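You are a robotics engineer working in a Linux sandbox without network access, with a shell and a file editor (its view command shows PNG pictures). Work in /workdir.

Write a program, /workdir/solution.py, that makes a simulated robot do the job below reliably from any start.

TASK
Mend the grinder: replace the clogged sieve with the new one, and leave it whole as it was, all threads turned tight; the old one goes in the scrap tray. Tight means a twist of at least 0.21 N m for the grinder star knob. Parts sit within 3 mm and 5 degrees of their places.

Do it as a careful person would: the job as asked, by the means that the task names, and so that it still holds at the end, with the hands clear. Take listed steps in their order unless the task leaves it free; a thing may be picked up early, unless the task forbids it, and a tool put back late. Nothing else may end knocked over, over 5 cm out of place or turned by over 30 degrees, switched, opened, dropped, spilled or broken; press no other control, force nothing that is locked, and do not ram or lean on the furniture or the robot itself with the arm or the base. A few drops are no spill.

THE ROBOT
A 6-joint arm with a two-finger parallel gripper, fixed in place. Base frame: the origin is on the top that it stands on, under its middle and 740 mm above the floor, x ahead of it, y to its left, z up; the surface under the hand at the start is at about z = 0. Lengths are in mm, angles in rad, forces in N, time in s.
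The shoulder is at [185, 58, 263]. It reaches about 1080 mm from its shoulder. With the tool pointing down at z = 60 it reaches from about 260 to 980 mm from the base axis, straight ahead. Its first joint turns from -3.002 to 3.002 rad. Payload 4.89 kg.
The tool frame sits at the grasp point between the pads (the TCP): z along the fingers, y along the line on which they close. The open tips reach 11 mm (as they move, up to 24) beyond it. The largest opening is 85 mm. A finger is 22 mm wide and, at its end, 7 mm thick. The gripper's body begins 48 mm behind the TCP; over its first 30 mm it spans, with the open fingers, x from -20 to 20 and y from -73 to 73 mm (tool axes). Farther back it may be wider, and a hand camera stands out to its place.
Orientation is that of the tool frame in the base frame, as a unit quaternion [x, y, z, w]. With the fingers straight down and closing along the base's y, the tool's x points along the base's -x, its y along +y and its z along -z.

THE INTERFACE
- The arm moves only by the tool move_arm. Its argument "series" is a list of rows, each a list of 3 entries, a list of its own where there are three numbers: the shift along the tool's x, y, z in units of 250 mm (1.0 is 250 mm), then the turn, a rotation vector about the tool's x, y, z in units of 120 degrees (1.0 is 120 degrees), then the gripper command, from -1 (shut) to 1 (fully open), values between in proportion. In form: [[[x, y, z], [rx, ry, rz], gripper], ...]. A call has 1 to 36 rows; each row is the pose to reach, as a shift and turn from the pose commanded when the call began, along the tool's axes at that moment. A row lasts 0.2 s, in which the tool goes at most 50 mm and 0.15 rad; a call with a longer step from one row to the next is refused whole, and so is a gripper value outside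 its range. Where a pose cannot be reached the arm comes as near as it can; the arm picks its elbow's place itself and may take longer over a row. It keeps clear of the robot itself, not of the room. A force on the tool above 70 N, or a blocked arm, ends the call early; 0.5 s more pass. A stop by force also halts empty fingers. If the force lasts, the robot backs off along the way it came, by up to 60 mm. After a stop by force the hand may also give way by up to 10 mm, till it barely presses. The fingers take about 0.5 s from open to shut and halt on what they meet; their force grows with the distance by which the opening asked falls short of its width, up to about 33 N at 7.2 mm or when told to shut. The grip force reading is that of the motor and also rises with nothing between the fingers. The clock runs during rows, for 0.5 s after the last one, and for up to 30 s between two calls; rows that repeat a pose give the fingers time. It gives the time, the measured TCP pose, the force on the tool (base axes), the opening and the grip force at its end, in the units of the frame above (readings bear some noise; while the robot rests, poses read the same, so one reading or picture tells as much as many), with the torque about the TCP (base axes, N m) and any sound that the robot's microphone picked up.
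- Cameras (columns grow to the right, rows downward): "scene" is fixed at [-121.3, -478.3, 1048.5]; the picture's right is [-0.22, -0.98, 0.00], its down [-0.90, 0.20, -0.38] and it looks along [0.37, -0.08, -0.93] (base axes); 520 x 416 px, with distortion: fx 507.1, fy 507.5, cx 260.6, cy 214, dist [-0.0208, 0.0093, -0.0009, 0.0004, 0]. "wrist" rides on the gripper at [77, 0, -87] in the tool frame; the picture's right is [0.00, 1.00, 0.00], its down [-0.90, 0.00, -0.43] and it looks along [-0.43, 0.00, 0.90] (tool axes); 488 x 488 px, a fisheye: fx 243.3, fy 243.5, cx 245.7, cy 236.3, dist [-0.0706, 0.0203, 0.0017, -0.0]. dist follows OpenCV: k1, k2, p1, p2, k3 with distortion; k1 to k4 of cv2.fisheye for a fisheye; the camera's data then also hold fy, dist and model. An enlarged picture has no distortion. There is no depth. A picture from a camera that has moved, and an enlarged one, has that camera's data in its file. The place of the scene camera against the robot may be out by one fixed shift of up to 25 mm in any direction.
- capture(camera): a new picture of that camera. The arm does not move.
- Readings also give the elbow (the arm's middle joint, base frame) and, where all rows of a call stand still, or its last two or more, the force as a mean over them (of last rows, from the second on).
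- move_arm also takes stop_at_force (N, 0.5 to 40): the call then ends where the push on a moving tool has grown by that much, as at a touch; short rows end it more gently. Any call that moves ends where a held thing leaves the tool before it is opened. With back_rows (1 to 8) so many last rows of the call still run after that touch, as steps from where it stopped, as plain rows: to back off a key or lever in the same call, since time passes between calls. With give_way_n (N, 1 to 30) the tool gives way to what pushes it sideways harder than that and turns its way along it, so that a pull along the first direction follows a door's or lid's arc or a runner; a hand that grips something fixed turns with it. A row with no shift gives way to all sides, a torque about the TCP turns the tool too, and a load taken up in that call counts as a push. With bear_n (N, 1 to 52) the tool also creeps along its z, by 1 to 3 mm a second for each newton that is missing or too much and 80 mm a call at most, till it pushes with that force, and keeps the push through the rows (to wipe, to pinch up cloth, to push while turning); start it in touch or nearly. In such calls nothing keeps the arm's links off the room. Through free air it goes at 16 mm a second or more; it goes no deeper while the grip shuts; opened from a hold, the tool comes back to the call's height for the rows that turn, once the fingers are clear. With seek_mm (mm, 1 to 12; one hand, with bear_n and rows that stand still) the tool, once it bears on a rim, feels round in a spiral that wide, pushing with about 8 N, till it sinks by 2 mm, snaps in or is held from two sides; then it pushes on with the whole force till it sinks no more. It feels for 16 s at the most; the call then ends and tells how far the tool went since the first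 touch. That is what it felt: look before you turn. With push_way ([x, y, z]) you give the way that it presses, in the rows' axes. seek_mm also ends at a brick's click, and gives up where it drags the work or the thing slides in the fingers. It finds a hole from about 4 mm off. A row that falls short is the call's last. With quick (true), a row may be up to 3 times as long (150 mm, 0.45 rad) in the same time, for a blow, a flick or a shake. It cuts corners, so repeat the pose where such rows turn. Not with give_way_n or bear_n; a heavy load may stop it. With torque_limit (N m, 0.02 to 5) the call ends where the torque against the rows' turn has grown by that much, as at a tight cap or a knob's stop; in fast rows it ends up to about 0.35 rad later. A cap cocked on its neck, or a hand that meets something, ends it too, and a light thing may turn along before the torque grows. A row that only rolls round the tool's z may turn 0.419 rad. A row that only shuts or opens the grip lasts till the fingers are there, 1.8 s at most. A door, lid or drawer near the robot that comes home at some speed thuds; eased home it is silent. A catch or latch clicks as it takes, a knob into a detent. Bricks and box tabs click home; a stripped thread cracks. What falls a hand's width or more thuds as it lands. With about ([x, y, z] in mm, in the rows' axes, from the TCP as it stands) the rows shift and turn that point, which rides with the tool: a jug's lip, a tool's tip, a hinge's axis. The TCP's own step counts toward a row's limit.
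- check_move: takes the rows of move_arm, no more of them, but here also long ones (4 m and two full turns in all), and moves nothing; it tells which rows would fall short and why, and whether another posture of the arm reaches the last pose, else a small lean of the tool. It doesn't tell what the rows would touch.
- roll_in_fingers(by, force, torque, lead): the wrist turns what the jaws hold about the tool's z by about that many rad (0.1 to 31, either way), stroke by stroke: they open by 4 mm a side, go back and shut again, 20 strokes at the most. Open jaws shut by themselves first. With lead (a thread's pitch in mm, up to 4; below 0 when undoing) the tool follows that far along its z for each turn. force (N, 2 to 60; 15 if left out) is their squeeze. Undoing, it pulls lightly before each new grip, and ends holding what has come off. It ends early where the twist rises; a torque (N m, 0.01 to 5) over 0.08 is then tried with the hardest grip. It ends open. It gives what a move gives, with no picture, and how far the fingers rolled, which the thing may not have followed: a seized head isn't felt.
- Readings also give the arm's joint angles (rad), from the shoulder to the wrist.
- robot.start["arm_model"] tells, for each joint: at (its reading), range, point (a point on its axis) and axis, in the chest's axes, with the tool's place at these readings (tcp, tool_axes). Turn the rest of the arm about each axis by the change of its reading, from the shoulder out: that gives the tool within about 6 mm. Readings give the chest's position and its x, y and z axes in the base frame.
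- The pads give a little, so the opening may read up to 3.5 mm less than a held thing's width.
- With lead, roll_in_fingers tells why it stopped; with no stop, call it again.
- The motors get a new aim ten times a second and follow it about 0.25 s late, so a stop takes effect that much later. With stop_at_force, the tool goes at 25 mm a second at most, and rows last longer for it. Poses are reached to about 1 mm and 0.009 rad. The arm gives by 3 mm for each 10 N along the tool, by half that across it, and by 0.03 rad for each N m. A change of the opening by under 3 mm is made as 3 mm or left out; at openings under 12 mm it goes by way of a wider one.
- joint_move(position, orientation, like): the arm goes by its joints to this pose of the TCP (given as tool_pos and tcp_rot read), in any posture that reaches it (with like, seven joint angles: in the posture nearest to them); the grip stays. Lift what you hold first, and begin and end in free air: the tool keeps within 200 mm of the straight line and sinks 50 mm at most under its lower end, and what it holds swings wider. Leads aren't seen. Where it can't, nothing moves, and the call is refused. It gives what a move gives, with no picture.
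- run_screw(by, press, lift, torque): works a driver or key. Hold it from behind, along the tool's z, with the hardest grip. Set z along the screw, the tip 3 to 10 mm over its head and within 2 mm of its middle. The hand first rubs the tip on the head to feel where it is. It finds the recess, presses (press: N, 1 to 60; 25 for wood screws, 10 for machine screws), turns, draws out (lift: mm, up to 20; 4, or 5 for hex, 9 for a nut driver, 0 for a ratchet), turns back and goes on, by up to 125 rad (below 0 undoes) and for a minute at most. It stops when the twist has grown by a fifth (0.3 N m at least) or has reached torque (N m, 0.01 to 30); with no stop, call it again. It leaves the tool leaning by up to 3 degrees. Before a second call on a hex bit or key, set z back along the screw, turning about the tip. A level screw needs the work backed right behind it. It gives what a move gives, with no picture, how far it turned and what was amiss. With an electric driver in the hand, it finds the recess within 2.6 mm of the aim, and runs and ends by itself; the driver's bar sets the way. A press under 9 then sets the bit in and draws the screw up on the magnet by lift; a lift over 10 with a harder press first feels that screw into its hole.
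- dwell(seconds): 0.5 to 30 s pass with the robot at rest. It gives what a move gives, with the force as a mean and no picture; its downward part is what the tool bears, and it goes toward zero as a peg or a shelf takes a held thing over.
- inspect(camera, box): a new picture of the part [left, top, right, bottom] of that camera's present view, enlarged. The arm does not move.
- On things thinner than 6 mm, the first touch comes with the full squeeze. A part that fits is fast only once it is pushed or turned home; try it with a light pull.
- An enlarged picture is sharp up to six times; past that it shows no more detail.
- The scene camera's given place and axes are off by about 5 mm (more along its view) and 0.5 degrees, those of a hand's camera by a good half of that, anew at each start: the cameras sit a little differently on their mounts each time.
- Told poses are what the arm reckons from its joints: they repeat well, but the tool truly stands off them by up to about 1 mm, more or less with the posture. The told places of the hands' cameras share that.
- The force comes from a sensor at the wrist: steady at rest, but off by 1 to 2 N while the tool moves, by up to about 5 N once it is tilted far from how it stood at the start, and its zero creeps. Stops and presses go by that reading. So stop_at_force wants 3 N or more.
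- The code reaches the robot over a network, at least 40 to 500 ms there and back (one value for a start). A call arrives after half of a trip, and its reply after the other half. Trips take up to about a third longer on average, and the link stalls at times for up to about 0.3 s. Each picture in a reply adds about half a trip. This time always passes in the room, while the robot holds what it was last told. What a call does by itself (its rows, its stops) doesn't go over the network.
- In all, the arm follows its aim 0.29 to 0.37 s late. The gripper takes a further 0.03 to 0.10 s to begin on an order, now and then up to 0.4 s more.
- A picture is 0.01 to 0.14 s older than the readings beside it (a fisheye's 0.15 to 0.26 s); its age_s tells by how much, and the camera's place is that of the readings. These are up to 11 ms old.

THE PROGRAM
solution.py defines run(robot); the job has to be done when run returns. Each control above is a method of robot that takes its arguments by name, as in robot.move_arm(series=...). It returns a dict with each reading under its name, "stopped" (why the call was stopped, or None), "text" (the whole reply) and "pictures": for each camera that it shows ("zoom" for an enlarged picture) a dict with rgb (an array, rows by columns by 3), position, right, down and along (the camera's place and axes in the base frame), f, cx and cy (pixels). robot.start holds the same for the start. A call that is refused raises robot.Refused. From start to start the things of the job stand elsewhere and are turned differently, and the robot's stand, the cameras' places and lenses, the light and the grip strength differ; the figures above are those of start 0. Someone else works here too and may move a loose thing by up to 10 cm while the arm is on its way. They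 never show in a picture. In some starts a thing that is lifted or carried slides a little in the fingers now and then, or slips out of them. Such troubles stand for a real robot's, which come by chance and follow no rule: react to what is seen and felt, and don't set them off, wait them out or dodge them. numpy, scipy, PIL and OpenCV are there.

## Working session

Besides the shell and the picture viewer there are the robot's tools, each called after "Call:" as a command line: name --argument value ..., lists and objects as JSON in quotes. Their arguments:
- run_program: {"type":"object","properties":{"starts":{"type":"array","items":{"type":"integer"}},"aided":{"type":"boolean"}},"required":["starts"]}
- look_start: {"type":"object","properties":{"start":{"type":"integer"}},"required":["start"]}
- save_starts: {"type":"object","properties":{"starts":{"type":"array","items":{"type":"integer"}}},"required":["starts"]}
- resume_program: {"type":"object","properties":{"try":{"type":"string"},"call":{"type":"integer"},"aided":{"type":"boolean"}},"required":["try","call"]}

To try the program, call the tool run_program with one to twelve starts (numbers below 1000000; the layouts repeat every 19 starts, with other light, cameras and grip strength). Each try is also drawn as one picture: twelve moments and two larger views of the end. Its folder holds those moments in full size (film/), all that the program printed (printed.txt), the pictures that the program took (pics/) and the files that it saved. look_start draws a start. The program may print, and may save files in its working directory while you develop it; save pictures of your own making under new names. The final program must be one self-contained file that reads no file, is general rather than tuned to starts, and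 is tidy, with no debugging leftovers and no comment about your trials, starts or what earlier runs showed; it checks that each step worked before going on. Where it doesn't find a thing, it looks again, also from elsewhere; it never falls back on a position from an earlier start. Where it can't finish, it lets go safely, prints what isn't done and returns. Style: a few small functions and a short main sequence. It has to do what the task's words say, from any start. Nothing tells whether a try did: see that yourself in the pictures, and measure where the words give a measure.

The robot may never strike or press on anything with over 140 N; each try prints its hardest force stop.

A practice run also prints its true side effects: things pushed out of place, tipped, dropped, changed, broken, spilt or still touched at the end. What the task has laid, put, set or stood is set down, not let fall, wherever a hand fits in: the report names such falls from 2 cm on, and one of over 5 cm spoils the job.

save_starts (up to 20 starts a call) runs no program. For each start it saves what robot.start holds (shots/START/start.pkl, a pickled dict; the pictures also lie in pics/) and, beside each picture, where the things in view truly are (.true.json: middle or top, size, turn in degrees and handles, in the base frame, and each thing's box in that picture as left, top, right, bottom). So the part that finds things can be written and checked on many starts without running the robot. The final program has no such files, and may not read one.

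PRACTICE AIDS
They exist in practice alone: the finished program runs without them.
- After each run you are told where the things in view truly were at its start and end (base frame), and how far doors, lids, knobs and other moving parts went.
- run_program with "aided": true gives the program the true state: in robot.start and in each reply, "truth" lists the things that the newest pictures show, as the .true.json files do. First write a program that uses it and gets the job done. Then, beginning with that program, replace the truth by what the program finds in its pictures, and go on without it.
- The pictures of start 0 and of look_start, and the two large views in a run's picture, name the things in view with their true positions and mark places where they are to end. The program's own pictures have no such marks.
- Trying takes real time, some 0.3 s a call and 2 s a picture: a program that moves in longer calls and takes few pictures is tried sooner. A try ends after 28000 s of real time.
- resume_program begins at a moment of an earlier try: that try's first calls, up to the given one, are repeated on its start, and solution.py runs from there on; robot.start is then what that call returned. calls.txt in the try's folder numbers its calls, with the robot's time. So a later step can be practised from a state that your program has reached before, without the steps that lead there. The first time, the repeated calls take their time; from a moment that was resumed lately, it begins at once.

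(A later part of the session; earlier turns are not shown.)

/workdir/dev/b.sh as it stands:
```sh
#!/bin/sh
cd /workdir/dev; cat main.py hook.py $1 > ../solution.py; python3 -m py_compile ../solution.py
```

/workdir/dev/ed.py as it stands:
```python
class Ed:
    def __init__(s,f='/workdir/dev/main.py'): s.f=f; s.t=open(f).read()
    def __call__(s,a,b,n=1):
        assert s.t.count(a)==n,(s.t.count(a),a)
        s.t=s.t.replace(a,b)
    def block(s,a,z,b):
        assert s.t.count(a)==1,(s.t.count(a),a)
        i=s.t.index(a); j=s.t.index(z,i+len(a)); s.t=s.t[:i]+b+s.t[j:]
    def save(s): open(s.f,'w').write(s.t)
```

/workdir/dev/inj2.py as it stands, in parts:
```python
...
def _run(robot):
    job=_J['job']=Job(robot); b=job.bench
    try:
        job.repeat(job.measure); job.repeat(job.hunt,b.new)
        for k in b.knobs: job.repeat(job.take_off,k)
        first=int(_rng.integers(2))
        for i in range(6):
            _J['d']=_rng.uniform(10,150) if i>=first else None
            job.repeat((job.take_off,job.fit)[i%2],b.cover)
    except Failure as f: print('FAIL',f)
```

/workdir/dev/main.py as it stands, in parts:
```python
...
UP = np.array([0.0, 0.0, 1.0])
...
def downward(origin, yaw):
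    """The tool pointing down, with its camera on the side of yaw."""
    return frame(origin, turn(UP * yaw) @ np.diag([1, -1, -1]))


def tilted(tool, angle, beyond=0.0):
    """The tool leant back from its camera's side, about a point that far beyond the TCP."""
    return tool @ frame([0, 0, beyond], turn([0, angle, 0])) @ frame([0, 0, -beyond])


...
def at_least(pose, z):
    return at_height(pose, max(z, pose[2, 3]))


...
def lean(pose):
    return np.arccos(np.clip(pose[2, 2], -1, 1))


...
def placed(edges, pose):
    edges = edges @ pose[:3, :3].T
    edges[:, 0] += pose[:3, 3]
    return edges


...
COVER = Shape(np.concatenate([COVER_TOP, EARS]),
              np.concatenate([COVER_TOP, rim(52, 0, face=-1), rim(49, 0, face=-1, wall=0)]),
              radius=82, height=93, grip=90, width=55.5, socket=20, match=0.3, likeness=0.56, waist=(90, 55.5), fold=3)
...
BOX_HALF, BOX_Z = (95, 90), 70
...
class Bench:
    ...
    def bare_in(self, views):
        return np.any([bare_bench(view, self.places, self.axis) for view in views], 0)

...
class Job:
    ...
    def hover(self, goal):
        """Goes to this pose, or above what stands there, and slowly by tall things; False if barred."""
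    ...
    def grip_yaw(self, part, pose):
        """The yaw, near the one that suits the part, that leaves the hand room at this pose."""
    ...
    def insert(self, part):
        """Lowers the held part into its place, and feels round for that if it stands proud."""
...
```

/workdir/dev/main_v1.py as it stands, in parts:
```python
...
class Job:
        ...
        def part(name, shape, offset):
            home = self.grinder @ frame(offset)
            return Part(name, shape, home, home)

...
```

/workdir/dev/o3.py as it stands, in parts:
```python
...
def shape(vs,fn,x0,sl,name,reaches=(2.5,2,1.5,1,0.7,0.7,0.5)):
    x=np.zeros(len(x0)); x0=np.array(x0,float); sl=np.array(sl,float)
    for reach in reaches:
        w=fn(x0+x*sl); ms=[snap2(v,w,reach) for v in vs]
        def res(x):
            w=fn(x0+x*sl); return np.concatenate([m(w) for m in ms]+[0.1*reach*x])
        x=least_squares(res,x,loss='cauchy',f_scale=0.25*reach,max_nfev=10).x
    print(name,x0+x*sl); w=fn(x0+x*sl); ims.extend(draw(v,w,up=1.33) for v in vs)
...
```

```bash
cd /workdir/dev; cat > /tmp/e.py <<'EOF'
import sys; sys.path.insert(0,'/workdir/dev')
from ed import Ed
e=Ed()
e('''        self.views, self.bare = views, self.bare_in(views)
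''','''        self.views, self.bare = views, self.bare_in(views)
        self.once_bare = self.once_bare | self.bare
''')
e('''        self.grinder = self.axis = self.tray = self.places = self.bare = self.views = None
''','''        self.grinder = self.axis = self.tray = self.places = self.bare = self.views = None
        self.once_bare = False
''')
e('''        """The heights of unknown things: tall if large and far out, but for the drop off the bench's front."""''',
'''        """The heights of unknown things: tall if large and far out, but for strayed parts and the floor in front."""''')
e('''        return strange * np.minimum(size, np.where(y < -BOX_HALF[1], front, behind))
''','''        height = np.minimum(size, np.where(y < -BOX_HALF[1], front, behind))
        return strange * np.where(self.once_bare, np.minimum(height, 140), height)
''')
e('''        homely = (np.hypot(x, y) < 25) & (z > part.shape.height / 2 - 4)
        return homely | (others.query(middles)[0] > max(22, 0.6 * part.shape.radius))
''','''        spacing = max(23, 0.6 * part.shape.radius)
        homely = (np.hypot(x, y) < spacing) & (z > part.shape.height / 2 - 4)
        return homely | (others.query(middles)[0] > spacing)
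''')
e('''    def turns(self, pose, count):''','''    def stands(self, pose):
        return lean(pose) < min(0.1, 3 / self.radius)

    def turns(self, pose, count):''')
e("        if lean(guess) > 0.1 or not self.hover(downward(place + UP * (shape.grip + 60), self.grip_yaw(part, guess))):\n",
  "        above = downward(place + UP * (shape.grip + 60), self.grip_yaw(part, guess))\n        if not (shape.stands(guess) and self.hover(above)):\n")
e("        if lean(pose) < 0.1:\n            return float(","        if shape.stands(pose):\n            return float(")
e("            if lean(part.pose) < 0.1:\n","            if part.shape.stands(part.pose):\n")
e("and pose[2, 3] < home[2, 3] + 3 and lean(pose) < 0.1","and pose[2, 3] < home[2, 3] + 3 and part.shape.stands(pose)")
e('''        floor = placed(shape.body, part.pose)[:, 0, 2].min()
        tools = [downward(waist + UP * 16,''','''        floor, depth = placed(shape.body, part.pose)[:, 0, 2].min(), 6 if shape is COVER else 16
        tools = [downward(waist + UP * depth,''')
e('''                return at_least(tilted(tool, -0.52, 16), floor + 27), width
''','''                return at_least(tilted(tool, -0.52, depth), floor + 27), width
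        if shape is COVER:
            return tilted(tools[0], -0.26, depth), width
''')
e.save()
e=Ed('/workdir/dev/hook.py')
e("'places','bare')","'places','bare','once_bare')")
e.save()
EOF
python3 /tmp/e.py; sed -i 's/first=int(_rng.integers(2))/first=int(_rng.integers(2)); Job.lookouts=lambda s,last,f=Job.lookouts:__import__("itertools").islice(f(s,last),2)/' inj2.py; sh b.sh inj2.py
```

```text
(no output)
```

Call:
run_program --starts '[0,1,2,3,4,6,7,17]' --aided true

```text
start 0: the program ran to its end; ended at 1722 s after 775 calls; force stops 0; side effects: none; picture: runs/034_start0/film.png
truly, at the start (base frame, mm): new sieve middle [400.0, -652.0, 17.0], turned 114.0 degrees; feed throat middle [253.0, -610.0, 124.0], turned -90.0 degrees; grinder cover middle [268.0, -610.0, 128.0], turned -90.0 degrees; grinder star knob middle [323.0, -610.0, 101.0], turned -90.0 degrees; grinder star knob middle [218.0, -549.0, 101.0], turned -90.0 degrees; grinder star knob middle [218.0, -671.0, 101.0], turned -90.0 degrees; scrap tray top [248.0, -870.0, 4.0], turned -90.0 degrees; leaflet middle [474.0, -296.0, 133.0], turned -97.0 degrees
truly, at the end (base frame, mm): new sieve middle [400.0, -652.0, 17.0], turned 114.0 degrees; feed throat middle [252.0, -610.0, 124.0], turned -89.0 degrees; grinder cover middle [39.0, -567.0, 46.0], turned -106.0 degrees; grinder star knob middle [382.0, -729.0, 11.0], turned -6.0 degrees; grinder star knob middle [204.0, -470.0, 11.0], turned -9.0 degrees; grinder star knob middle [173.0, -748.0, 11.0], turned 32.0 degrees; clogged sieve middle [252.0, -609.0, 99.0], turned -90.0 degrees; scrap tray top [248.0, -870.0, 4.0], turned -90.0 degrees; scrap tray middle [248.0, -870.0, 14.0], turned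 -90.0 degrees
DROP out [-61, 0, 153] -> [([-53, 46, 144], 34)]
DROP in [-4, -34, 152] -> [([71, -304, 54], 116)]
DROP out [-75, 0, 152] -> [([-249, 70, 43], 116)]
1710 #763 tip a pose is out of reach
1713 #766 recover a pose is out of reach
1716 #769 recover a pose is out of reach
1719 #772 recover a pose is out of reach
1721 #775 recover a pose is out of reach
FAIL a pose is out of reach
end 1721.6 calls 775 real 1171

start 1: the program ran to its end; ended at 1175 s after 429 calls; force stops 0; side effects: none; picture: runs/034_start1/film.png
truly, at the start (base frame, mm): new sieve middle [475.0, -111.0, 17.0], turned -14.0 degrees; grinder cover middle [621.0, -242.0, 128.0], turned -45.0 degrees; grinder star knob middle [660.0, -203.0, 101.0], turned -45.0 degrees; grinder star knob middle [543.0, -234.0, 101.0], turned -45.0 degrees; grinder star knob middle [628.0, -320.0, 101.0], turned -45.0 degrees; scrap tray top [791.0, -440.0, 4.0], turned -45.0 degrees; leaflet middle [618.0, 113.0, 133.0], turned -42.0 degrees
truly, at the end (base frame, mm): new sieve middle [475.0, -111.0, 17.0], turned -14.0 degrees; feed throat middle [610.0, -252.0, 124.0], turned -45.0 degrees; grinder cover middle [435.0, -523.0, 46.0], turned -124.0 degrees; grinder star knob middle [739.0, -193.0, 11.0], turned 6.0 degrees; grinder star knob middle [471.0, -193.0, 11.0], turned -10.0 degrees; grinder star knob middle [649.0, -412.0, 11.0], turned 55.0 degrees; clogged sieve middle [610.0, -252.0, 99.0], turned -45.0 degrees; scrap tray top [791.0, -440.0, 4.0], turned -45.0 degrees; scrap tray middle [791.0, -440.0, 14.0], turned -45.0 degrees
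DROP out [41, -132, 96] -> [([67, -315, 46], 180)]
1174 #429 hunt the cover was not found
FAIL the cover was not found
end 1174.4 calls 429 real 952

start 2: the program ran to its end; ended at 2212 s after 1141 calls; force stops 0; side effects: none; picture: runs/034_start2/film.png
truly, at the start (base frame, mm): new sieve middle [481.0, 88.0, 17.0], turned -158.0 degrees; feed throat middle [610.0, 153.0, 124.0], turned 0.0 degrees; grinder cover middle [610.0, 168.0, 128.0], turned 0.0 degrees; grinder star knob middle [610.0, 223.0, 101.0], turned 0.0 degrees; grinder star knob middle [549.0, 118.0, 101.0], turned 0.0 degrees; grinder star knob middle [671.0, 118.0, 101.0], turned 0.0 degrees; scrap tray top [870.0, 148.0, 4.0], turned 0.0 degrees; leaflet middle [353.0, 369.0, 133.0], turned -1.0 degrees
truly, at the end (base frame, mm): new sieve middle [481.0, 88.0, 17.0], turned -158.0 degrees; feed throat middle [610.0, 153.0, 124.0], turned -1.0 degrees; grinder cover middle [968.0, 347.0, 59.0], turned -110.0 degrees; grinder star knob middle [550.0, 14.0, 11.0], turned 114.0 degrees; grinder star knob middle [750.0, 74.0, 11.0], turned 159.0 degrees; clogged sieve middle [610.0, 153.0, 99.0], turned 0.0 degrees; scrap tray top [870.0, 148.0, 4.0], turned 0.0 degrees; scrap tray middle [870.0, 148.0, 14.0], turned 0.0 degrees; sealing ring box middle [1210.0, 478.0, 43.0], turned 4.0 degrees
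DROP out [84, 89, 116] -> [([211, 266, 59], 116)]
DROP in [32, 31, 152] -> [([157, 252, 59], 116)]
DROP out [95, 99, 95] -> [([358, 194, 59], 116)]
1831 #932 scrutinize a pose is out of reach
2018 #1019 tip the cover is out of reach
2074 #1047 scrutinize a pose is out of reach
2128 #1095 tip the cover is out of reach
2193 #1141 tip the cover is out of reach
FAIL the cover is out of reach
end 2193.9 calls 1141 real 1634

start 3: the program ran to its end; ended at 2306 s after 1168 calls; force stops 0; side effects: gm scrap was pushed out of place; picture: runs/034_start3/film.png
truly, at the start (base frame, mm): new sieve middle [256.0, -263.0, 17.0], turned 65.0 degrees; feed throat middle [203.0, -510.0, 124.0], turned -90.0 degrees; grinder cover middle [218.0, -510.0, 128.0], turned -90.0 degrees; grinder star knob middle [273.0, -510.0, 101.0], turned -90.0 degrees; grinder star knob middle [168.0, -449.0, 101.0], turned -90.0 degrees; grinder star knob middle [168.0, -571.0, 101.0], turned -90.0 degrees; scrap tray top [198.0, -770.0, 4.0], turned -90.0 degrees; leaflet middle [464.0, -193.0, 133.0], turned -81.0 degrees
truly, at the end (base frame, mm): new sieve middle [256.0, -263.0, 17.0], turned 65.0 degrees; feed throat middle [202.0, -508.0, 124.0], turned -94.0 degrees; grinder cover middle [379.0, -801.0, 40.0], turned 60.0 degrees; grinder star knob middle [421.0, -426.0, 15.0], turned -159.0 degrees; grinder star knob middle [282.0, -369.0, 11.0], turned -74.0 degrees; grinder star knob middle [123.0, -649.0, 11.0], turned -26.0 degrees; clogged sieve middle [202.0, -509.0, 99.0], turned -90.0 degrees; scrap tray top [121.0, -797.0, 4.0], turned -81.0 degrees; scrap tray middle [121.0, -797.0, 14.0], turned -81.0 degrees; sealing ring box middle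 [528.0, -1110.0, 43.0], turned -86.0 degrees
DROP in [27, 58, 153] -> [([74, 288, 58], 116)]
DROP out [40, 87, 133] -> [([75, 238, 36], 116)]
1520 #664 carry stopped in row 7: the held thing left the tool; the commande
DROP in [40, 25, 152] -> [([264, 244, 40], 116)]
2208 #986 carry stopped in row 5: the held thing left the tool; the commande
2277 #1168 righting_place there is no room to stand the cover up
FAIL there is no room to stand the cover up
end 2277.0 calls 1168 real 1673

start 4: the program ran to its end; ended at 1608 s after 760 calls; force stops 0; side effects: gm cover on the floor; picture: runs/034_start4/film.png
truly, at the start (base frame, mm): new sieve middle [221.0, -400.0, 17.0], turned 174.0 degrees; grinder cover middle [268.0, -610.0, 128.0], turned -90.0 degrees; grinder star knob middle [323.0, -610.0, 101.0], turned -90.0 degrees; grinder star knob middle [218.0, -549.0, 101.0], turned -90.0 degrees; grinder star knob middle [218.0, -671.0, 101.0], turned -90.0 degrees; scrap tray top [248.0, -870.0, 4.0], turned -90.0 degrees; leaflet middle [535.0, -351.0, 133.0], turned -91.0 degrees
truly, at the end (base frame, mm): new sieve middle [221.0, -400.0, 17.0], turned 174.0 degrees; feed throat middle [253.0, -610.0, 124.0], turned -90.0 degrees; grinder star knob middle [392.0, -660.0, 11.0], turned 24.0 degrees; grinder star knob middle [183.0, -470.0, 11.0], turned -4.0 degrees; grinder star knob middle [173.0, -750.0, 11.0], turned 37.0 degrees; clogged sieve middle [253.0, -610.0, 99.0], turned -90.0 degrees; scrap tray top [248.0, -870.0, 4.0], turned -90.0 degrees; scrap tray middle [248.0, -870.0, 14.0], turned -90.0 degrees
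DROP in [25, -72, 153] -> [([84, -572, -694], 0)]
913 #435 scrutinize a pose is out of reach
1128 #544 scrutinize a pose is out of reach
1252 #610 scrutinize a pose is out of reach
1608 #760 hunt the cover was not found
FAIL the cover was not found
end 1608.2 calls 760 real 1336

start 6: the program ran to its end; ended at 1115 s after 420 calls; force stops 0; side effects: none; picture: runs/034_start6/film.png
truly, at the start (base frame, mm): new sieve middle [234.0, -371.0, 17.0], turned -105.0 degrees; feed throat middle [540.0, -323.0, 124.0], turned -45.0 degrees; grinder cover middle [550.0, -312.0, 128.0], turned -45.0 degrees; grinder star knob middle [589.0, -274.0, 101.0], turned -45.0 degrees; grinder star knob middle [472.0, -305.0, 101.0], turned -45.0 degrees; grinder star knob middle [558.0, -391.0, 101.0], turned -45.0 degrees; scrap tray top [720.0, -510.0, 4.0], turned -45.0 degrees; leaflet middle [521.0, 44.0, 133.0], turned -45.0 degrees
truly, at the end (base frame, mm): new sieve middle [234.0, -371.0, 17.0], turned -105.0 degrees; feed throat middle [539.0, -323.0, 124.0], turned -45.0 degrees; grinder cover middle [755.0, -72.0, 59.0], turned 63.0 degrees; grinder star knob middle [656.0, -284.0, 11.0], turned -2.0 degrees; grinder star knob middle [399.0, -262.0, 11.0], turned -36.0 degrees; grinder star knob middle [578.0, -483.0, 11.0], turned 59.0 degrees; clogged sieve middle [540.0, -323.0, 99.0], turned -45.0 degrees; scrap tray top [720.0, -510.0, 4.0], turned -45.0 degrees; scrap tray middle [720.0, -510.0, 14.0], turned -45.0 degrees; leaflet middle [520.0, 44.0, 133.0], turned -45.0 degrees
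DROP out [45, 83, 151] -> [([-25, 330, 59], 116)]
1114 #420 hunt the cover was not found
FAIL the cover was not found
end 1114.8 calls 420 real 983

start 7: the program ran to its end; ended at 2014 s after 880 calls; force stops 0; side effects: gm cover on the floor; picture: runs/034_start7/film.png
truly, at the start (base frame, mm): new sieve middle [385.0, -624.0, 17.0], turned 53.0 degrees; feed throat middle [203.0, -560.0, 124.0], turned -90.0 degrees; grinder cover middle [218.0, -560.0, 128.0], turned -90.0 degrees; grinder star knob middle [273.0, -560.0, 101.0], turned -90.0 degrees; grinder star knob middle [168.0, -499.0, 101.0], turned -90.0 degrees; grinder star knob middle [168.0, -621.0, 101.0], turned -90.0 degrees; scrap tray top [198.0, -820.0, 4.0], turned -90.0 degrees
truly, at the end (base frame, mm): new sieve middle [385.0, -624.0, 17.0], turned 53.0 degrees; feed throat middle [203.0, -560.0, 124.0], turned -90.0 degrees; grinder star knob middle [334.0, -679.0, 11.0], turned 9.0 degrees; grinder star knob middle [203.0, -390.0, 11.0], turned 5.0 degrees; grinder star knob middle [99.0, -872.0, 13.0], turned -97.0 degrees; clogged sieve middle [203.0, -560.0, 99.0], turned -88.0 degrees; scrap tray top [198.0, -820.0, 4.0], turned -90.0 degrees; scrap tray middle [198.0, -820.0, 14.0], turned -90.0 degrees
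DROP out [63, -46, 152] -> [([56, -1, 146], 26)]
DROP in [0, -1, 152] -> [([3, -67, 148], 34)]
DROP out [102, -75, 115] -> [([91, -557, -705], 116)]
2013 #880 hunt the cover was not found
FAIL the cover was not found
end 2013.9 calls 880 real 1560

start 17: the program ran to its end; ended at 2656 s after 1073 calls; force stops 0; side effects: none; picture: runs/034_start17/film.png
truly, at the start (base frame, mm): new sieve middle [839.0, -120.0, 17.0], turned 130.0 degrees; feed throat middle [590.0, -253.0, 124.0], turned -180.0 degrees; grinder cover middle [590.0, -268.0, 128.0], turned -180.0 degrees; grinder star knob middle [590.0, -323.0, 101.0], turned -180.0 degrees; grinder star knob middle [651.0, -218.0, 101.0], turned -180.0 degrees; grinder star knob middle [529.0, -218.0, 101.0], turned -180.0 degrees; scrap tray top [330.0, -248.0, 4.0], turned -180.0 degrees
truly, at the end (base frame, mm): new sieve middle [839.0, -120.0, 17.0], turned 130.0 degrees; feed throat middle [590.0, -254.0, 124.0], turned -179.0 degrees; grinder cover middle [257.0, -2.0, 39.0], turned 157.0 degrees; grinder star knob middle [592.0, -423.0, 11.0], turned -146.0 degrees; grinder star knob middle [750.0, -223.0, 11.0], turned -84.0 degrees; grinder star knob middle [440.0, -209.0, 11.0], turned -107.0 degrees; clogged sieve middle [590.0, -254.0, 99.0], turned -178.0 degrees; scrap tray top [330.0, -248.0, 4.0], turned -180.0 degrees; scrap tray middle [330.0, -248.0, 14.0], turned -180.0 degrees
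DROP in [52, 112, 134] -> [([168, 306, 59], 116)]
DROP out [26, 58, 152] -> [([220, 153, 42], 116)]
DROP in [80, -55, 133] -> [([333, -250, 39], 116)]
2206 #841 tip the cover is out of reach
2312 #901 tip the cover is out of reach
2422 #960 tip the cover is out of reach
2528 #1015 tip the cover is out of reach
2634 #1073 tip the cover is out of reach
FAIL the cover is out of reach
end 2634.1 calls 1073 real 1662
```

```bash
cd /workdir/runs; n=$(grep -n "tip Mishap: a pose is out" 034_start0/log.txt | head -1 | cut -d: -f1); sed -n "$((n-12)),$((n+9))p" 034_start0/log.txt | sed 's/ft_force.*joint angles/ja/; s/elbow.*//' | cut -c1-260; echo; grep -h "short:" 034_start2/log.txt 034_start4/log.txt | sed 's/| clock.*joint angles/ja/; s/elbow.*//' | cut -c1-230
```

```text
 1677.8    #751 move {'stop_at_force': 6} p[341.2, -403.4, 34.2] F[1.3, 0.1, -0.2] T0.01 w67.1  
 1677.8    > grip  cover@<337.4 -322.0 67.4 y-9.5 l116.2>
 1679.8     #752 move  p[341.4, -403.8, 34.5] F[0.8, 1.0, 2.4] T0.02 w55.0  
 1682.1    #753 move {'stop_at_force': 20} p[341.2, -403.8, 64.0] F[0.2, -0.1, -3.1] T0.07 w54.2  
 1683.8    #755 move {'stop_at_force': 20} p[341.4, -404.0, 64.4] F[0.5, -1.9, 0.4] T-0.05 w53.8  
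 1683.8    > carry  cover@<337.4 -322.0 67.4 y-9.5 l116.2> <44.3 -540.7 138.6 y46.0 l0.0> 107
 1703.7    #759 move {'stop_at_force': 4} p[44.4, -538.3, 111.2] F[2.6, 1.7, -4.9] T0.02 w53.8 stopped in row 2: the force on the tool changed by as much a 
 1703.7    > let_go 
 1705.1     #760 move  p[43.5, -538.1, 111.1] F[2.3, 1.9, -1.0] T-0.04 w62.4  
 1706.6    #762 check 2 rows: would fall short: row 2 (row 2: the arm would meet the robot's body; short by 32.0 mm and 0.559 rad; another posture of the arm reaches the last pose)
 1710.7    #763 move {'stop_at_force': 20} p[23.3, -560.5, 195.5] F[1.0, 1.5, -1.1] T-0.10 w62.4  
 1710.7    #763 short: <14.2 -571.9 136.1 y46.0 l119.8> -> <44.3 -540.7 196.1 y46.0 l0.0> at <23.3 -560.5 195.5 y45.5 l137.9> | clock: 1710.7 tool_pos: [23.3, -560.5, 195.5] tcp_rot: [0.86, 0.362, 0.33, -0.141] ja: [-1.983, 0.628, 0.0, 1.382, 1.307, 1.335, 0.2
 1710.7   ! tip Mishap: a pose is out of reach
 1710.7  ! stand_up Mishap: a pose is out of reach
 1710.7 ! take_off Mishap: a pose is out of reach
 1710.7 > recover 
 1710.7  > let_go 
 1712.2   #764 move  p[23.3, -560.5, 195.5] F[1.0, 1.8, -1.2] T-0.11 w70.6  
 1712.2  #765 check 1 rows: would fall short: row 1 (row 1: the arm would meet the robot's body; short by 40.0 mm and 0.733 rad; another posture of the arm reaches the last pose)
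 1713.5  #766 move {'stop_at_force': 20} p[23.5, -560.5, 196.7] F[1.5, 1.0, -1.2] T-0.03 w70.6  
 1713.5  #766 short: <23.3 -560.5 195.5 y45.5 l137.9> -> <44.3 -540.7 235.0 y46.0 l0.0> at <23.5 -560.5 196.7 y45.5 l137.9> | clock: 1713.5 tool_pos: [23.5, -560.5, 196.7] tcp_rot: [0.86, 0.362, 0.33, -0.141] ja: [-1.983, 0.627, 0.0, 1.382, 1.306, 1.335, 0.274
 1713.5 ! recover Mishap: a pose is out of reach

  686.5   #246 check 27 rows: would fall short: row 13, 20 (row 13: joint 6 at its end (1 is at the shoulder); short by 44.0 mm and 0.017 rad; no clear posture reaches the last pose from her
  943.5     #370 check 10 rows: would fall short: row 8, 9, 10 (row 8: joint 3 at its end (1 is at the shoulder); short by 13.0 mm and 0.489 rad; no clear posture reaches the last pose from he
 1308.0     #541 check 5 rows: would fall short: row 3, 4, 5 (row 3: joint 3 at its end (1 is at the shoulder); short by 28.0 mm and 0.489 rad; no clear posture reaches the last pose from her
 1308.0     #542 check 5 rows: would fall short: row 4 (row 4: joint 3 at its end (1 is at the shoulder); short by 8.0 mm and 0.192 rad; another posture of the arm reaches the last pose)
 1315.5     #548 check 5 rows: would fall short: row 3, 4, 5 (row 3: joint 3 at its end (1 is at the shoulder); short by 28.0 mm and 0.489 rad; no clear posture reaches the last pose from her
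 1322.7     #554 check 5 rows: would fall short: row 1 (row 1: joint 3 at its end (1 is at the shoulder); short by 13.0 mm and 0.0 rad; another posture of the arm reaches the last pose)
 1363.6     #570 check 9 rows: would fall short: row 3, 4, 6, 7, 8, 9 (row 3: joint 3 at its end (1 is at the shoulder); short by 99.0 mm and 0.611 rad; no clear posture reaches the last pose
 1363.6     #571 check 10 rows: would fall short: row 4, 5, 6, 7, 8, 9, 10 (row 4: joint 3 at its end (1 is at the shoulder); short by 99.0 mm and 0.838 rad; no clear posture reaches the last 
 1363.6     #572 check 9 rows: would fall short: row 3, 4, 5, 6, 7, 8, 9 (row 3: joint 3 at its end (1 is at the shoulder); short by 144.0 mm and 0.785 rad; no clear posture reaches the last 
 1363.6     #573 check 9 rows: would fall short: row 3, 4, 5, 6, 7, 8, 9 (row 3: joint 3 at its end (1 is at the shoulder); short by 141.0 mm and 0.785 rad; no clear posture reaches the last 
 1363.6     #574 check 9 rows: would fall short: row 3, 4, 5, 6, 7, 8, 9 (row 3: joint 3 at its end (1 is at the shoulder); short by 140.0 mm and 0.925 rad; no clear posture reaches the last 
 1363.6     #575 check 9 rows: would fall short: row 3, 4, 6, 7, 8, 9 (row 3: joint 3 at its end (1 is at the shoulder); short by 85.0 mm and 0.559 rad; no clear posture reaches the last pose
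 1363.6     #576 check 9 rows: would fall short: row 3, 4, 5, 6, 7, 8, 9 (row 3: joint 3 at its end (1 is at the shoulder); short by 85.0 mm and 0.646 rad; no clear posture reaches the last p
 1363.6     #577 check 10 rows: would fall short: row 4, 5, 6, 7, 8, 9, 10 (row 4: joint 3 at its end (1 is at the shoulder); short by 85.0 mm and 0.75 rad; no clear posture reaches the last p
 1363.6     #578 check 9 rows: would fall short: row 3, 4, 5, 6, 7, 8, 9 (row 3: joint 3 at its end (1 is at the shoulder); short by 125.0 mm and 0.75 rad; no clear posture reaches the last p
 1363.6     #579 check 9 rows: would fall short: row 3, 4, 5, 6, 7, 8, 9 (row 3: joint 3 at its end (1 is at the shoulder); short by 125.0 mm and 0.873 rad; no clear posture reaches the last 
 1363.6     #580 check 10 rows: would fall short: row 3, 4, 5, 6, 7, 8, 9, 10 (row 3: joint 3 at its end (1 is at the shoulder); short by 21.0 mm and 0.157 rad; no clear posture reaches the la
 1363.6     #581 check 9 rows: would fall short: row 2, 3, 4, 5, 6, 7, 8, 9 (row 2: joint 3 at its end (1 is at the shoulder); short by 19.0 mm and 0.087 rad; no clear posture reaches the las
 1363.6     #582 check 9 rows: would fall short: row 2, 3, 4, 5, 6, 7, 8, 9 (row 2: joint 3 at its end (1 is at the shoulder); short by 19.0 mm and 0.087 rad; no clear posture reaches the las
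 1363.6     #583 check 9 rows: would fall short: row 3, 4, 5, 6, 7, 8, 9 (row 3: joint 3 at its end (1 is at the shoulder); short by 112.0 mm and 0.698 rad; no clear posture reaches the last 
 1363.6     #584 check 9 rows: would fall short: row 3, 4, 5, 6, 7, 8, 9 (row 3: joint 3 at its end (1 is at the shoulder); short by 111.0 mm and 0.803 rad; no clear posture reaches the last 
 1363.6     #585 check 10 rows: would fall short: row 3, 4, 5, 6, 7, 8, 9, 10 (row 3: joint 3 at its end (1 is at the shoulder); short by 11.0 mm and 0.087 rad; no clear posture reaches the la
 1363.6     #586 check 9 rows: would fall short: row 2, 3, 4, 5, 6, 7, 8, 9 (row 2: joint 3 at its end (1 is at the shoulder); short by 10.0 mm and 0.052 rad; no clear posture reaches the las
 1363.6     #587 check 9 rows: would fall short: row 2, 3, 4, 5, 6, 7, 8, 9 (row 2: joint 3 at its end (1 is at the shoulder); short by 10.0 mm and 0.07 rad; no clear posture reaches the last
 1363.6     #588 check 10 rows: would fall short: row 3, 4, 5, 6, 7, 8, 9, 10 (row 3: joint 3 at its end (1 is at the shoulder); short by 46.0 mm and 0.332 rad; no clear posture reaches the la
 1363.6     #589 check 9 rows: would fall short: row 3, 4, 5, 6, 7, 8, 9 (row 3: joint 3 at its end (1 is at the shoulder); short by 146.0 mm and 0.838 rad; no clear posture reaches the last 
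 1363.6     #590 check 9 rows: would fall short: row 3, 4, 5, 6, 7, 8, 9 (row 3: joint 3 at its end (1 is at the shoulder); short by 146.0 mm and 0.995 rad; no clear posture reaches the last 
 1363.6     #591 check 10 rows: would fall short: row 3, 4, 5, 6, 7, 8, 9, 10 (row 3: joint 3 at its end (1 is at the shoulder); short by 37.0 mm and 0.279 rad; no clear posture reaches the la
 1363.6     #592 check 9 rows: would fall short: row 2, 3, 4, 5, 6, 7, 8, 9 (row 2: joint 3 at its end (1 is at the shoulder); short by 47.0 mm and 0.227 rad; no clear posture reaches the las
 1363.6     #593 check 9 rows: would fall short: row 3, 4, 5, 6, 7, 8, 9 (row 3: joint 3 at its end (1 is at the shoulder); short by 114.0 mm and 0.716 rad; no clear posture reaches the last 
 1363.6     #594 check 10 rows: would fall short: row 3, 4, 5, 6, 7, 8, 9, 10 (row 3: joint 3 at its end (1 is at the shoulder); short by 13.0 mm and 0.087 rad; no clear posture reaches the la
 1363.6     #595 check 10 rows: would fall short: row 3, 4, 5, 6, 7, 8, 9, 10 (row 3: joint 3 at its end (1 is at the shoulder); short by 12.0 mm and 0.105 rad; no clear posture reaches the la
 1363.6     #596 check 9 rows: would fall short: row 2, 3, 4, 5, 6, 7, 8, 9 (row 2: joint 3 at its end (1 is at the shoulder); short by 37.0 mm and 0.192 rad; no clear posture reaches the las
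 1363.6     #597 check 9 rows: would fall short: row 2, 3, 4, 5, 6, 7, 8, 9 (row 2: joint 3 at its end (1 is at the shoulder); short by 36.0 mm and 0.209 rad; no clear posture reaches the las
 1363.6     #598 check 9 rows: would fall short: row 2, 3, 4, 5, 6, 7, 8, 9 (row 2: joint 3 at its end (1 is at the shoulder); short by 28.0 mm and 0.14 rad; no clear posture reaches the last
 1363.6     #599 check 9 rows: would fall short: row 2, 3, 4, 5, 6, 7, 8, 9 (row 2: joint 3 at its end (1 is at the shoulder); short by 28.0 mm and 0.175 rad; no clear posture reaches the las
 1363.6     #600 check 10 rows: would fall short: row 3, 4, 5, 6, 7, 8, 9, 10 (row 3: joint 3 at its end (1 is at the shoulder); short by 67.0 mm and 0.471 rad; no clear posture reaches the la
 1363.6     #601 check 9 rows: would fall short: row 3, 4, 5, 6, 7, 8, 9 (row 3: joint 3 at its end (1 is at the shoulder); short by 106.0 mm and 0.663 rad; no clear posture reaches the last 
 1363.6     #602 check 10 rows: would fall short: row 3, 4, 5, 6, 7, 8, 9, 10 (row 3: joint 3 at its end (1 is at the shoulder); short by 6.0 mm and 0.035 rad; no clear posture reaches the las
 1363.6     #603 check 10 rows: would fall short: row 3, 4, 5, 6, 7, 8, 9, 10 (row 3: joint 3 at its end (1 is at the shoulder); short by 6.0 mm and 0.035 rad; no clear posture reaches the las
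 1363.6     #604 check 9 rows: would fall short: row 3, 4, 5, 6, 7, 8, 9 (row 3: joint 3 at its end (1 is at the shoulder); short by 147.0 mm and 0.855 rad; no clear posture reaches the last 
 1363.6     #605 check 9 rows: would fall short: row 3, 4, 5, 6, 7, 8, 9 (row 3: joint 3 at its end (1 is at the shoulder); short by 147.0 mm and 0.506 rad; no clear posture reaches the last 
 1363.6     #606 check 9 rows: would fall short: row 3, 4, 5, 6, 7, 8, 9 (row 3: joint 3 at its end (1 is at the shoulder); short by 147.0 mm and 0.995 rad; no clear posture reaches the last 
 1363.6     #607 check 10 rows: would fall short: row 3, 4, 5, 6, 7, 8, 9, 10 (row 3: joint 3 at its end (1 is at the shoulder); short by 38.0 mm and 0.279 rad; no clear posture reaches the la
 1363.6     #608 check 9 rows: would fall short: row 2, 3, 4, 5, 6, 7, 8, 9 (row 2: joint 3 at its end (1 is at the shoulder); short by 64.0 mm and 0.297 rad; no clear posture reaches the las
 1363.6     #609 check 9 rows: would fall short: row 2, 3, 4, 5, 6, 7, 8, 9 (row 2: joint 3 at its end (1 is at the shoulder); short by 65.0 mm and 0.175 rad; no clear posture reaches the las
 1363.6     #610 check 9 rows: would fall short: row 2, 3, 4, 5, 6, 7, 8, 9 (row 2: joint 3 at its end (1 is at the shoulder); short by 28.0 mm and 0.14 rad; no clear posture reaches the last
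 1363.6     #611 check 9 rows: would fall short: row 2, 3, 4, 5, 6, 7, 8, 9 (row 2: joint 3 at its end (1 is at the shoulder); short by 28.0 mm and 0.087 rad; no clear posture reaches the las
 1363.6     #612 check 9 rows: would fall short: row 2, 3, 4, 5, 6, 7, 8, 9 (row 2: joint 3 at its end (1 is at the shoulder); short by 28.0 mm and 0.175 rad; no clear posture reaches the las
 1363.6     #613 check 10 rows: would fall short: row 3, 4, 5, 6, 7, 8, 9, 10 (row 3: joint 3 at its end (1 is at the shoulder); short by 67.0 mm and 0.489 rad; no clear posture reaches the la
 1363.6     #614 check 9 rows: would fall short: row 2, 3, 4, 5, 6, 7, 8, 9 (row 2: joint 3 at its end (1 is at the shoulder); short by 55.0 mm and 0.262 rad; no clear posture reaches the las
 1363.6     #615 check 9 rows: would fall short: row 2, 3, 4, 5, 6, 7, 8, 9 (row 2: joint 3 at its end (1 is at the shoulder); short by 55.0 mm and 0.157 rad; no clear posture reaches the las
 1363.6     #616 check 9 rows: would fall short: row 2, 3, 4, 5, 6, 7, 8, 9 (row 2: joint 3 at its end (1 is at the shoulder); short by 55.0 mm and 0.314 rad; no clear posture reaches the las
 1363.6     #617 check 9 rows: would fall short: row 3, 4, 5, 6, 7, 8, 9 (row 3: joint 3 at its end (1 is at the shoulder); short by 140.0 mm and 0.82 rad; no clear posture reaches the last p
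 1363.6     #618 check 9 rows: would fall short: row 3, 4, 5, 6, 7, 8, 9 (row 3: joint 3 at its end (1 is at the shoulder); short by 140.0 mm and 0.524 rad; no clear posture reaches the last 
 1363.6     #619 check 10 rows: would fall short: row 3, 4, 5, 6, 7, 8, 9, 10 (row 3: joint 3 at its end (1 is at the shoulder); short by 32.0 mm and 0.209 rad; no clear posture reaches the la
 1363.6     #620 check 10 rows: would fall short: row 3, 4, 5, 6, 7, 8, 9, 10 (row 3: joint 3 at its end (1 is at the shoulder); short by 31.0 mm and 0.244 rad; no clear posture reaches the la
 1363.6     #621 check 10 rows: would fall short: row 3, 4, 5, 6, 7, 8, 9, 10 (row 3: joint 3 at its end (1 is at the shoulder); short by 8.0 mm and 0.052 rad; no clear posture reaches the las
 1363.6     #622 check 10 rows: would fall short: row 3, 4, 5, 6, 7, 8, 9, 10 (row 3: joint 3 at its end (1 is at the shoulder); short by 7.0 mm and 0.052 rad; no clear posture reaches the las
 1363.6     #623 check 9 rows: would fall short: row 2, 3, 4, 5, 6, 7, 8, 9 (row 2: joint 3 at its end (1 is at the shoulder); short by 19.0 mm and 0.087 rad; no clear posture reaches the las
 1363.6     #624 check 9 rows: would fall short: row 2, 3, 4, 5, 6, 7, 8, 9 (row 2: joint 3 at its end (1 is at the shoulder); short by 21.0 mm and 0.07 rad; no clear posture reaches the last
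 1363.6     #625 check 10 rows: would fall short: row 3, 4, 5, 6, 7, 8, 9, 10 (row 3: joint 3 at its end (1 is at the shoulder); short by 59.0 mm and 0.367 rad; no clear posture reaches the la
 1363.6     #626 check 10 rows: would fall short: row 3, 4, 5, 6, 7, 8, 9, 10 (row 3: joint 3 at its end (1 is at the shoulder); short by 59.0 mm and 0.436 rad; no clear posture reaches the la
 1363.6     #627 check 9 rows: would fall short: row 3, 4, 5, 6, 7, 8, 9 (row 3: joint 3 at its end (1 is at the shoulder); short by 144.0 mm and 0.855 rad; no clear posture reaches the last 
 1363.6     #628 check 9 rows: would fall short: row 3, 4, 5, 6, 7, 8, 9 (row 3: joint 3 at its end (1 is at the shoulder); short by 144.0 mm and 0.524 rad; no clear posture reaches the last 
 1363.6     #629 check 10 rows: would fall short: row 3, 4, 5, 6, 7, 8, 9, 10 (row 3: joint 3 at its end (1 is at the shoulder); short by 34.0 mm and 0.227 rad; no clear posture reaches the la
 1363.6     #630 check 10 rows: would fall short: row 3, 4, 5, 6, 7, 8, 9, 10 (row 3: joint 3 at its end (1 is at the shoulder); short by 34.0 mm and 0.262 rad; no clear posture reaches the la
< truncated lines 92-192 >
...clear posture reaches the 
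 2018.7     #1017 check 8 rows: would fall short: row 1, 2, 3, 4, 5, 6, 7, 8 (row 1: joint 3 at its end (1 is at the shoulder); short by 113.0 mm and 0.873 rad; no clear posture reaches the la
 2018.7    #1019 check 5 rows: would fall short: row 2, 3, 4, 5 (row 2: joint 3 at its end (1 is at the shoulder); short by 23.0 mm and 0.855 rad; no clear posture reaches the last pose from 
 2062.5     #1038 check 5 rows: would fall short: row 4, 5 (row 4: joint 3 at its end (1 is at the shoulder); short by 61.0 mm and 0.017 rad; no clear posture reaches the last pose from here; 
 2069.0     #1044 check 5 rows: would fall short: row 2, 3, 4, 5 (row 2: joint 3 at its end (1 is at the shoulder); short by 22.0 mm and 0.646 rad; no clear posture reaches the last pose from 
 2074.6     #1047 short: <897.2 309.9 258.9 y71.4 l0.0> -> <898.7 310.7 259.5 y-168.3 l0.0> at <897.9 309.8 259.0 y172.9 l0.4> ja: [0.202, 1.258, 0.0, 0.037, 1.302, 1.569, 0.326] 
 2102.3     #1066 check 7 rows: would fall short: row 6, 7 (row 6: joint 3 at its end (1 is at the shoulder); short by 59.0 mm and 0.576 rad; no clear posture reaches the last pose from here; 
 2112.8     #1072 check 5 rows: would fall short: row 2, 3, 4, 5 (row 2: joint 3 at its end (1 is at the shoulder); short by 21.0 mm and 0.611 rad; no clear posture reaches the last pose from 
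 2120.4     #1078 check 5 rows: would fall short: row 2, 3, 4, 5 (row 2: joint 3 at its end (1 is at the shoulder); short by 22.0 mm and 0.646 rad; no clear posture reaches the last pose from 
 2128.1     #1084 check 10 rows: would fall short: row 1, 2, 3, 4, 5, 6, 7, 8, 9, 10 (row 1: joint 3 at its end (1 is at the shoulder); short by 50.0 mm and 0.803 rad; no clear posture reaches 
 2128.1     #1085 check 9 rows: would fall short: row 1, 2, 3, 4, 5, 6, 7, 8, 9 (row 1: joint 3 at its end (1 is at the shoulder); short by 75.0 mm and 0.925 rad; no clear posture reaches the 
 2128.1     #1086 check 8 rows: would fall short: row 1, 2, 3, 4, 5, 6, 7, 8 (row 1: joint 3 at its end (1 is at the shoulder); short by 112.0 mm and 0.873 rad; no clear posture reaches the la
 2128.1     #1087 check 10 rows: would fall short: row 9 (row 9: joint 3 at its end (1 is at the shoulder); short by 11.0 mm and 0.0 rad; another posture of the arm reaches the last pose)
 2128.1     #1088 check 8 rows: would fall short: row 1, 2, 3, 4, 5, 6, 7, 8 (row 1: joint 3 at its end (1 is at the shoulder); short by 122.0 mm and 0.873 rad; no clear posture reaches the la
 2128.1     #1089 check 9 rows: would fall short: row 1, 2, 3, 4, 5, 6, 7, 8, 9 (row 1: joint 3 at its end (1 is at the shoulder); short by 78.0 mm and 0.942 rad; no clear posture reaches the 
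 2128.1     #1090 check 8 rows: would fall short: row 1, 2, 3, 4, 5, 6, 7, 8 (row 1: joint 3 at its end (1 is at the shoulder); short by 117.0 mm and 0.908 rad; no clear posture reaches the la
 2128.1     #1091 check 10 rows: would fall short: row 1, 2, 3, 4, 5, 6, 7, 8, 9, 10 (row 1: joint 3 at its end (1 is at the shoulder); short by 53.0 mm and 0.855 rad; no clear posture reaches 
 2128.1     #1092 check 9 rows: would fall short: row 1, 2, 3, 4, 5, 6, 7, 8, 9 (row 1: joint 3 at its end (1 is at the shoulder); short by 89.0 mm and 0.942 rad; no clear posture reaches the 
 2128.1     #1093 check 8 rows: would fall short: row 1, 2, 3, 4, 5, 6, 7, 8 (row 1: joint 3 at its end (1 is at the shoulder); short by 132.0 mm and 0.908 rad; no clear posture reaches the la
 2128.1    #1095 check 5 rows: would fall short: row 2, 3, 4, 5 (row 2: joint 3 at its end (1 is at the shoulder); short by 22.0 mm and 0.803 rad; no clear posture reaches the last pose from 
 2172.2     #1114 check 4 rows: would fall short: row 3, 4 (row 3: joint 3 at its end (1 is at the shoulder); short by 60.0 mm and 0.017 rad; no clear posture reaches the last pose from here; 
 2178.6     #1120 check 5 rows: would fall short: row 2, 3, 4, 5 (row 2: joint 3 at its end (1 is at the shoulder); short by 21.0 mm and 0.611 rad; no clear posture reaches the last pose from 
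 2186.3     #1126 check 5 rows: would fall short: row 2, 3, 4, 5 (row 2: joint 3 at its end (1 is at the shoulder); short by 22.0 mm and 0.646 rad; no clear posture reaches the last pose from 
 2193.9     #1132 check 10 rows: would fall short: row 1, 2, 3, 4, 5, 8, 9, 10 (row 1: joint 3 at its end (1 is at the shoulder); short by 11.0 mm and 0.576 rad; no clear posture reaches the la
 2193.9     #1133 check 10 rows: would fall short: row 1, 2, 3, 4, 5, 6, 7, 8, 9, 10 (row 1: joint 3 at its end (1 is at the shoulder); short by 47.0 mm and 0.803 rad; no clear posture reaches 
 2193.9     #1134 check 10 rows: would fall short: row 9, 10 (row 9: joint 3 at its end (1 is at the shoulder); short by 80.0 mm and 0.0 rad; no clear posture reaches the last pose from here; i
 2193.9     #1135 check 9 rows: would fall short: row 1, 2, 3, 4, 5, 6, 7, 8, 9 (row 1: joint 3 at its end (1 is at the shoulder); short by 74.0 mm and 0.908 rad; no clear posture reaches the 
 2193.9     #1136 check 8 rows: would fall short: row 1, 2, 3, 4, 5, 6, 7, 8 (row 1: joint 3 at its end (1 is at the shoulder); short by 111.0 mm and 0.855 rad; no clear posture reaches the la
 2193.9     #1137 check 9 rows: would fall short: row 1, 2, 3, 4, 5, 6, 7, 8, 9 (row 1: joint 3 at its end (1 is at the shoulder); short by 74.0 mm and 0.925 rad; no clear posture reaches the 
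 2193.9     #1138 check 8 rows: would fall short: row 1, 2, 3, 4, 5, 6, 7, 8 (row 1: joint 3 at its end (1 is at the shoulder); short by 111.0 mm and 0.873 rad; no clear posture reaches the la
 2193.9     #1139 check 10 rows: would fall short: row 1, 2, 3, 4, 5, 6, 7, 8, 9, 10 (row 1: joint 3 at its end (1 is at the shoulder); short by 56.0 mm and 0.803 rad; no clear posture reaches 
 2193.9    #1141 check 5 rows: would fall short: row 2, 3, 4, 5 (row 2: joint 3 at its end (1 is at the shoulder); short by 23.0 mm and 0.855 rad; no clear posture reaches the last pose from 
  628.0   #240 check 14 rows: would fall short: row 11 (row 11: joint 6 at its end (1 is at the shoulder); short by 43.0 mm and 0.017 rad; another posture of the arm reaches the last pose)
  694.6   #286 check 11 rows: would fall short: row 10, 11 (row 10: joint 3 at its end (1 is at the shoulder); short by 5.0 mm and 0.0 rad; no clear posture reaches the last pose from here; 
  694.6   #287 check 11 rows: would fall short: row 10, 11 (row 10: joint 3 at its end (1 is at the shoulder); short by 33.0 mm and 0.0 rad; no clear posture reaches the last pose from here;
  694.6   #288 check 11 rows: would fall short: row 10, 11 (row 10: joint 3 at its end (1 is at the shoulder); short by 44.0 mm and 0.0 rad; no clear posture reaches the last pose from here;
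  694.6   #289 check 11 rows: would fall short: row 10, 11 (row 10: joint 3 at its end (1 is at the shoulder); short by 54.0 mm and 0.0 rad; no clear posture reaches the last pose from here;
  694.6   #290 check 11 rows: would fall short: row 4, 10, 11 (row 4: joint 3 at its end (1 is at the shoulder); short by 69.0 mm and 0.0 rad; no clear posture reaches the last pose from her
  694.6   #291 check 11 rows: would fall short: row 4, 10, 11 (row 4: joint 3 at its end (1 is at the shoulder); short by 91.0 mm and 0.0 rad; no clear posture reaches the last pose from her
  694.6   #292 check 11 rows: would fall short: row 10, 11 (row 10: joint 3 at its end (1 is at the shoulder); short by 72.0 mm and 0.0 rad; no clear posture reaches the last pose from here)
  694.6   #293 check 11 rows: would fall short: row 4, 9, 10, 11 (row 4: joint 3 at its end (1 is at the shoulder); short by 103.0 mm and 0.0 rad; no clear posture reaches the last pose from
  694.6   #294 check 11 rows: would fall short: row 3, 4, 5, 9, 10, 11 (row 3: joint 3 at its end (1 is at the shoulder); short by 19.0 mm and 0.14 rad; no clear posture reaches the last pos
  694.6   #295 check 11 rows: would fall short: row 4, 9, 10, 11 (row 4: joint 3 at its end (1 is at the shoulder); short by 159.0 mm and 0.0 rad; no clear posture reaches the last pose from
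  694.6   #296 check 11 rows: would fall short: row 4, 9, 10, 11 (row 4: joint 3 at its end (1 is at the shoulder); short by 34.0 mm and 0.0 rad; no clear posture reaches the last pose from 
  694.6   #297 check 11 rows: would fall short: row 3, 4, 5, 9, 10, 11 (row 3: joint 3 at its end (1 is at the shoulder); short by 28.0 mm and 0.209 rad; no clear posture reaches the last po
  694.6   #298 check 11 rows: would fall short: row 3, 4, 9, 10, 11 (row 3: joint 3 at its end (1 is at the shoulder); short by 12.0 mm and 0.087 rad; no clear posture reaches the last pose 
  694.6   #299 check 11 rows: would fall short: row 3, 4, 5, 9, 10, 11 (row 3: joint 3 at its end (1 is at the shoulder); short by 38.0 mm and 0.279 rad; no clear posture reaches the last po
  694.6   #300 check 11 rows: would fall short: row 3, 4, 9, 10, 11 (row 3: joint 3 at its end (1 is at the shoulder); short by 24.0 mm and 0.192 rad; no clear posture reaches the last pose 
  694.6   #301 check 11 rows: would fall short: row 3, 4, 5, 9, 10, 11 (row 3: joint 3 at its end (1 is at the shoulder); short by 50.0 mm and 0.367 rad; no clear posture reaches the last po
  694.6   #302 check 11 rows: would fall short: row 3, 4, 5, 9, 10, 11 (row 3: joint 3 at its end (1 is at the shoulder); short by 61.0 mm and 0.454 rad; no clear posture reaches the last po
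  892.8     #425 check 7 rows: would fall short: row 2, 3, 4, 5, 6, 7 (row 2: the arm would meet the robot's body; short by 8.0 mm and 0.192 rad; no clear posture reaches the last pose from h
  892.8     #426 check 7 rows: would fall short: row 3, 4, 5, 6, 7 (row 3: the arm would meet the robot's body; short by 28.0 mm and 0.681 rad; another posture of the arm reaches the last pos
  892.8     #427 check 7 rows: would fall short: row 4, 5, 6, 7 (row 4: the arm would meet the robot's body; short by 7.0 mm and 0.14 rad; another posture of the arm reaches the last pose)
  892.8     #428 check 5 rows: would fall short: row 2, 3, 4, 5 (row 2: the arm would meet the robot's body; short by 31.0 mm and 0.401 rad; no clear posture reaches the last pose from here; 
  892.8     #429 check 5 rows: would fall short: row 2, 3, 4, 5 (row 2: the arm would meet the robot's body; short by 17.0 mm and 0.192 rad; another posture of the arm reaches the last pose)
  892.8     #430 check 5 rows: would fall short: row 3, 4, 5 (row 3: the arm would meet the robot's body; short by 21.0 mm and 0.209 rad; another posture of the arm reaches the last pose)
  892.8     #431 check 3 rows: would fall short: row 2, 3 (row 2: the arm would meet the robot's body; short by 149.0 mm and 0.105 rad; no clear posture reaches the last pose from here; it do
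  892.8     #432 check 3 rows: would fall short: row 2, 3 (row 2: the arm would meet the robot's body; short by 135.0 mm and 0.0 rad; another posture of the arm reaches the last pose)
  913.6     #435 short: <-79.3 -717.9 234.7 y-171.3 l0.0> -> <37.9 -565.5 289.5 y-165.6 l0.0> at <-14.4 -633.6 266.3 y-168.3 l0.1> ja: [-1.901, 0.387, 0.0, 1.571, 1.96, 1.569, -2.105] 
 1093.4     #528 check 7 rows: would fall short: row 2, 3, 4, 5, 6, 7 (row 2: the arm would meet the robot's body; short by 3.0 mm and 0.07 rad; no clear posture reaches the last pose from he
 1093.4     #529 check 7 rows: would fall short: row 3, 4, 5, 6, 7 (row 3: the arm would meet the robot's body; short by 20.0 mm and 0.506 rad; another posture of the arm reaches the last pos
 1117.5     #535 check 4 rows: would fall short: row 3, 4 (row 3: the arm would meet the robot's body; short by 64.0 mm and 0.908 rad; no clear posture reaches the last pose from here; it doe
 1123.7     #541 check 4 rows: would fall short: row 2, 3, 4 (row 2: the arm would meet the robot's body; short by 32.0 mm and 0.977 rad; no clear posture reaches the last pose from here; it 
 1128.1     #544 short: <-23.0 -565.4 259.6 y68.0 l0.0> -> <-23.3 -565.7 259.5 y-171.7 l0.0> at <-23.1 -565.4 259.1 y154.7 l0.5> ja: [-1.953, 0.251, 0.0, 1.777, 2.021, 1.573, -1.511] 
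 1229.8     #607 check 7 rows: would fall short: row 5, 6, 7 (row 5: the arm would meet the robot's body; short by 22.0 mm and 0.279 rad; no clear posture reaches the last pose from here; it 
 1252.5     #610 short: <169.7 -841.0 234.8 y-151.4 l0.0> -> <-20.3 -565.7 259.5 y-52.0 l0.0> at <-6.4 -585.5 257.1 y-33.4 l0.1> ja: [-1.915, 0.288, 0.0, 1.735, 2.025, 1.569, 1.812] 
 1349.9     #673 check 7 rows: would fall short: row 5, 6, 7 (row 5: the arm would meet the robot's body; short by 19.0 mm and 0.244 rad; no clear posture reaches the last pose from here; it 
 1349.9     #674 check 7 rows: would fall short: row 6, 7 (row 6: the arm would meet the robot's body; short by 30.0 mm and 0.401 rad; another posture of the arm reaches the last pose)
 1377.0     #680 check 4 rows: would fall short: row 3, 4 (row 3: the arm would meet the robot's body; short by 63.0 mm and 0.89 rad; no clear posture reaches the last pose from here; it does
 1383.2     #686 check 4 rows: would fall short: row 2, 3, 4 (row 2: the arm would meet the robot's body; short by 31.0 mm and 0.942 rad; no clear posture reaches the last pose from here; it 
 1389.7     #692 check 7 rows: would fall short: row 2, 3, 4, 5, 6, 7 (row 2: the arm would meet the robot's body; short by 32.0 mm and 0.803 rad; another posture of the arm reaches the last 
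 1389.7     #693 check 7 rows: would fall short: row 2, 3, 4, 5, 6, 7 (row 2: the arm would meet the robot's body; short by 26.0 mm and 0.768 rad; another posture of the arm reaches the last 
 1389.7     #694 check 7 rows: would fall short: row 2, 3, 4, 5, 6, 7 (row 2: the arm would meet the robot's body; short by 22.0 mm and 0.663 rad; another posture of the arm reaches the last 
 1389.7     #695 check 5 rows: would fall short: row 2, 3, 4, 5 (row 2: the arm would meet the robot's body; short by 55.0 mm and 0.681 rad; another posture of the arm reaches the last pose)
 1389.7     #696 check 5 rows: would fall short: row 2, 3, 4, 5 (row 2: the arm would meet the robot's body; short by 44.0 mm and 0.646 rad; another posture of the arm reaches the last pose)
 1389.7     #697 check 4 rows: would fall short: row 2, 3, 4 (row 2: the arm would meet the robot's body; short by 62.0 mm and 0.908 rad; another posture of the arm reaches the last pose)
 1389.7     #698 check 3 rows: would fall short: row 2, 3 (row 2: the arm would meet the robot's body; short by 167.0 mm and 0.0 rad; another posture of the arm reaches the last pose)
 1389.7     #699 check 3 rows: would fall short: row 2, 3 (row 2: the arm would meet the robot's body; short by 135.0 mm and 0.07 rad; another posture of the arm reaches the last pose)
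 1389.7     #700 check 3 rows: would fall short: row 2, 3 (row 2: the arm would meet the robot's body; short by 128.0 mm and 0.122 rad; another posture of the arm reaches the last pose)
```

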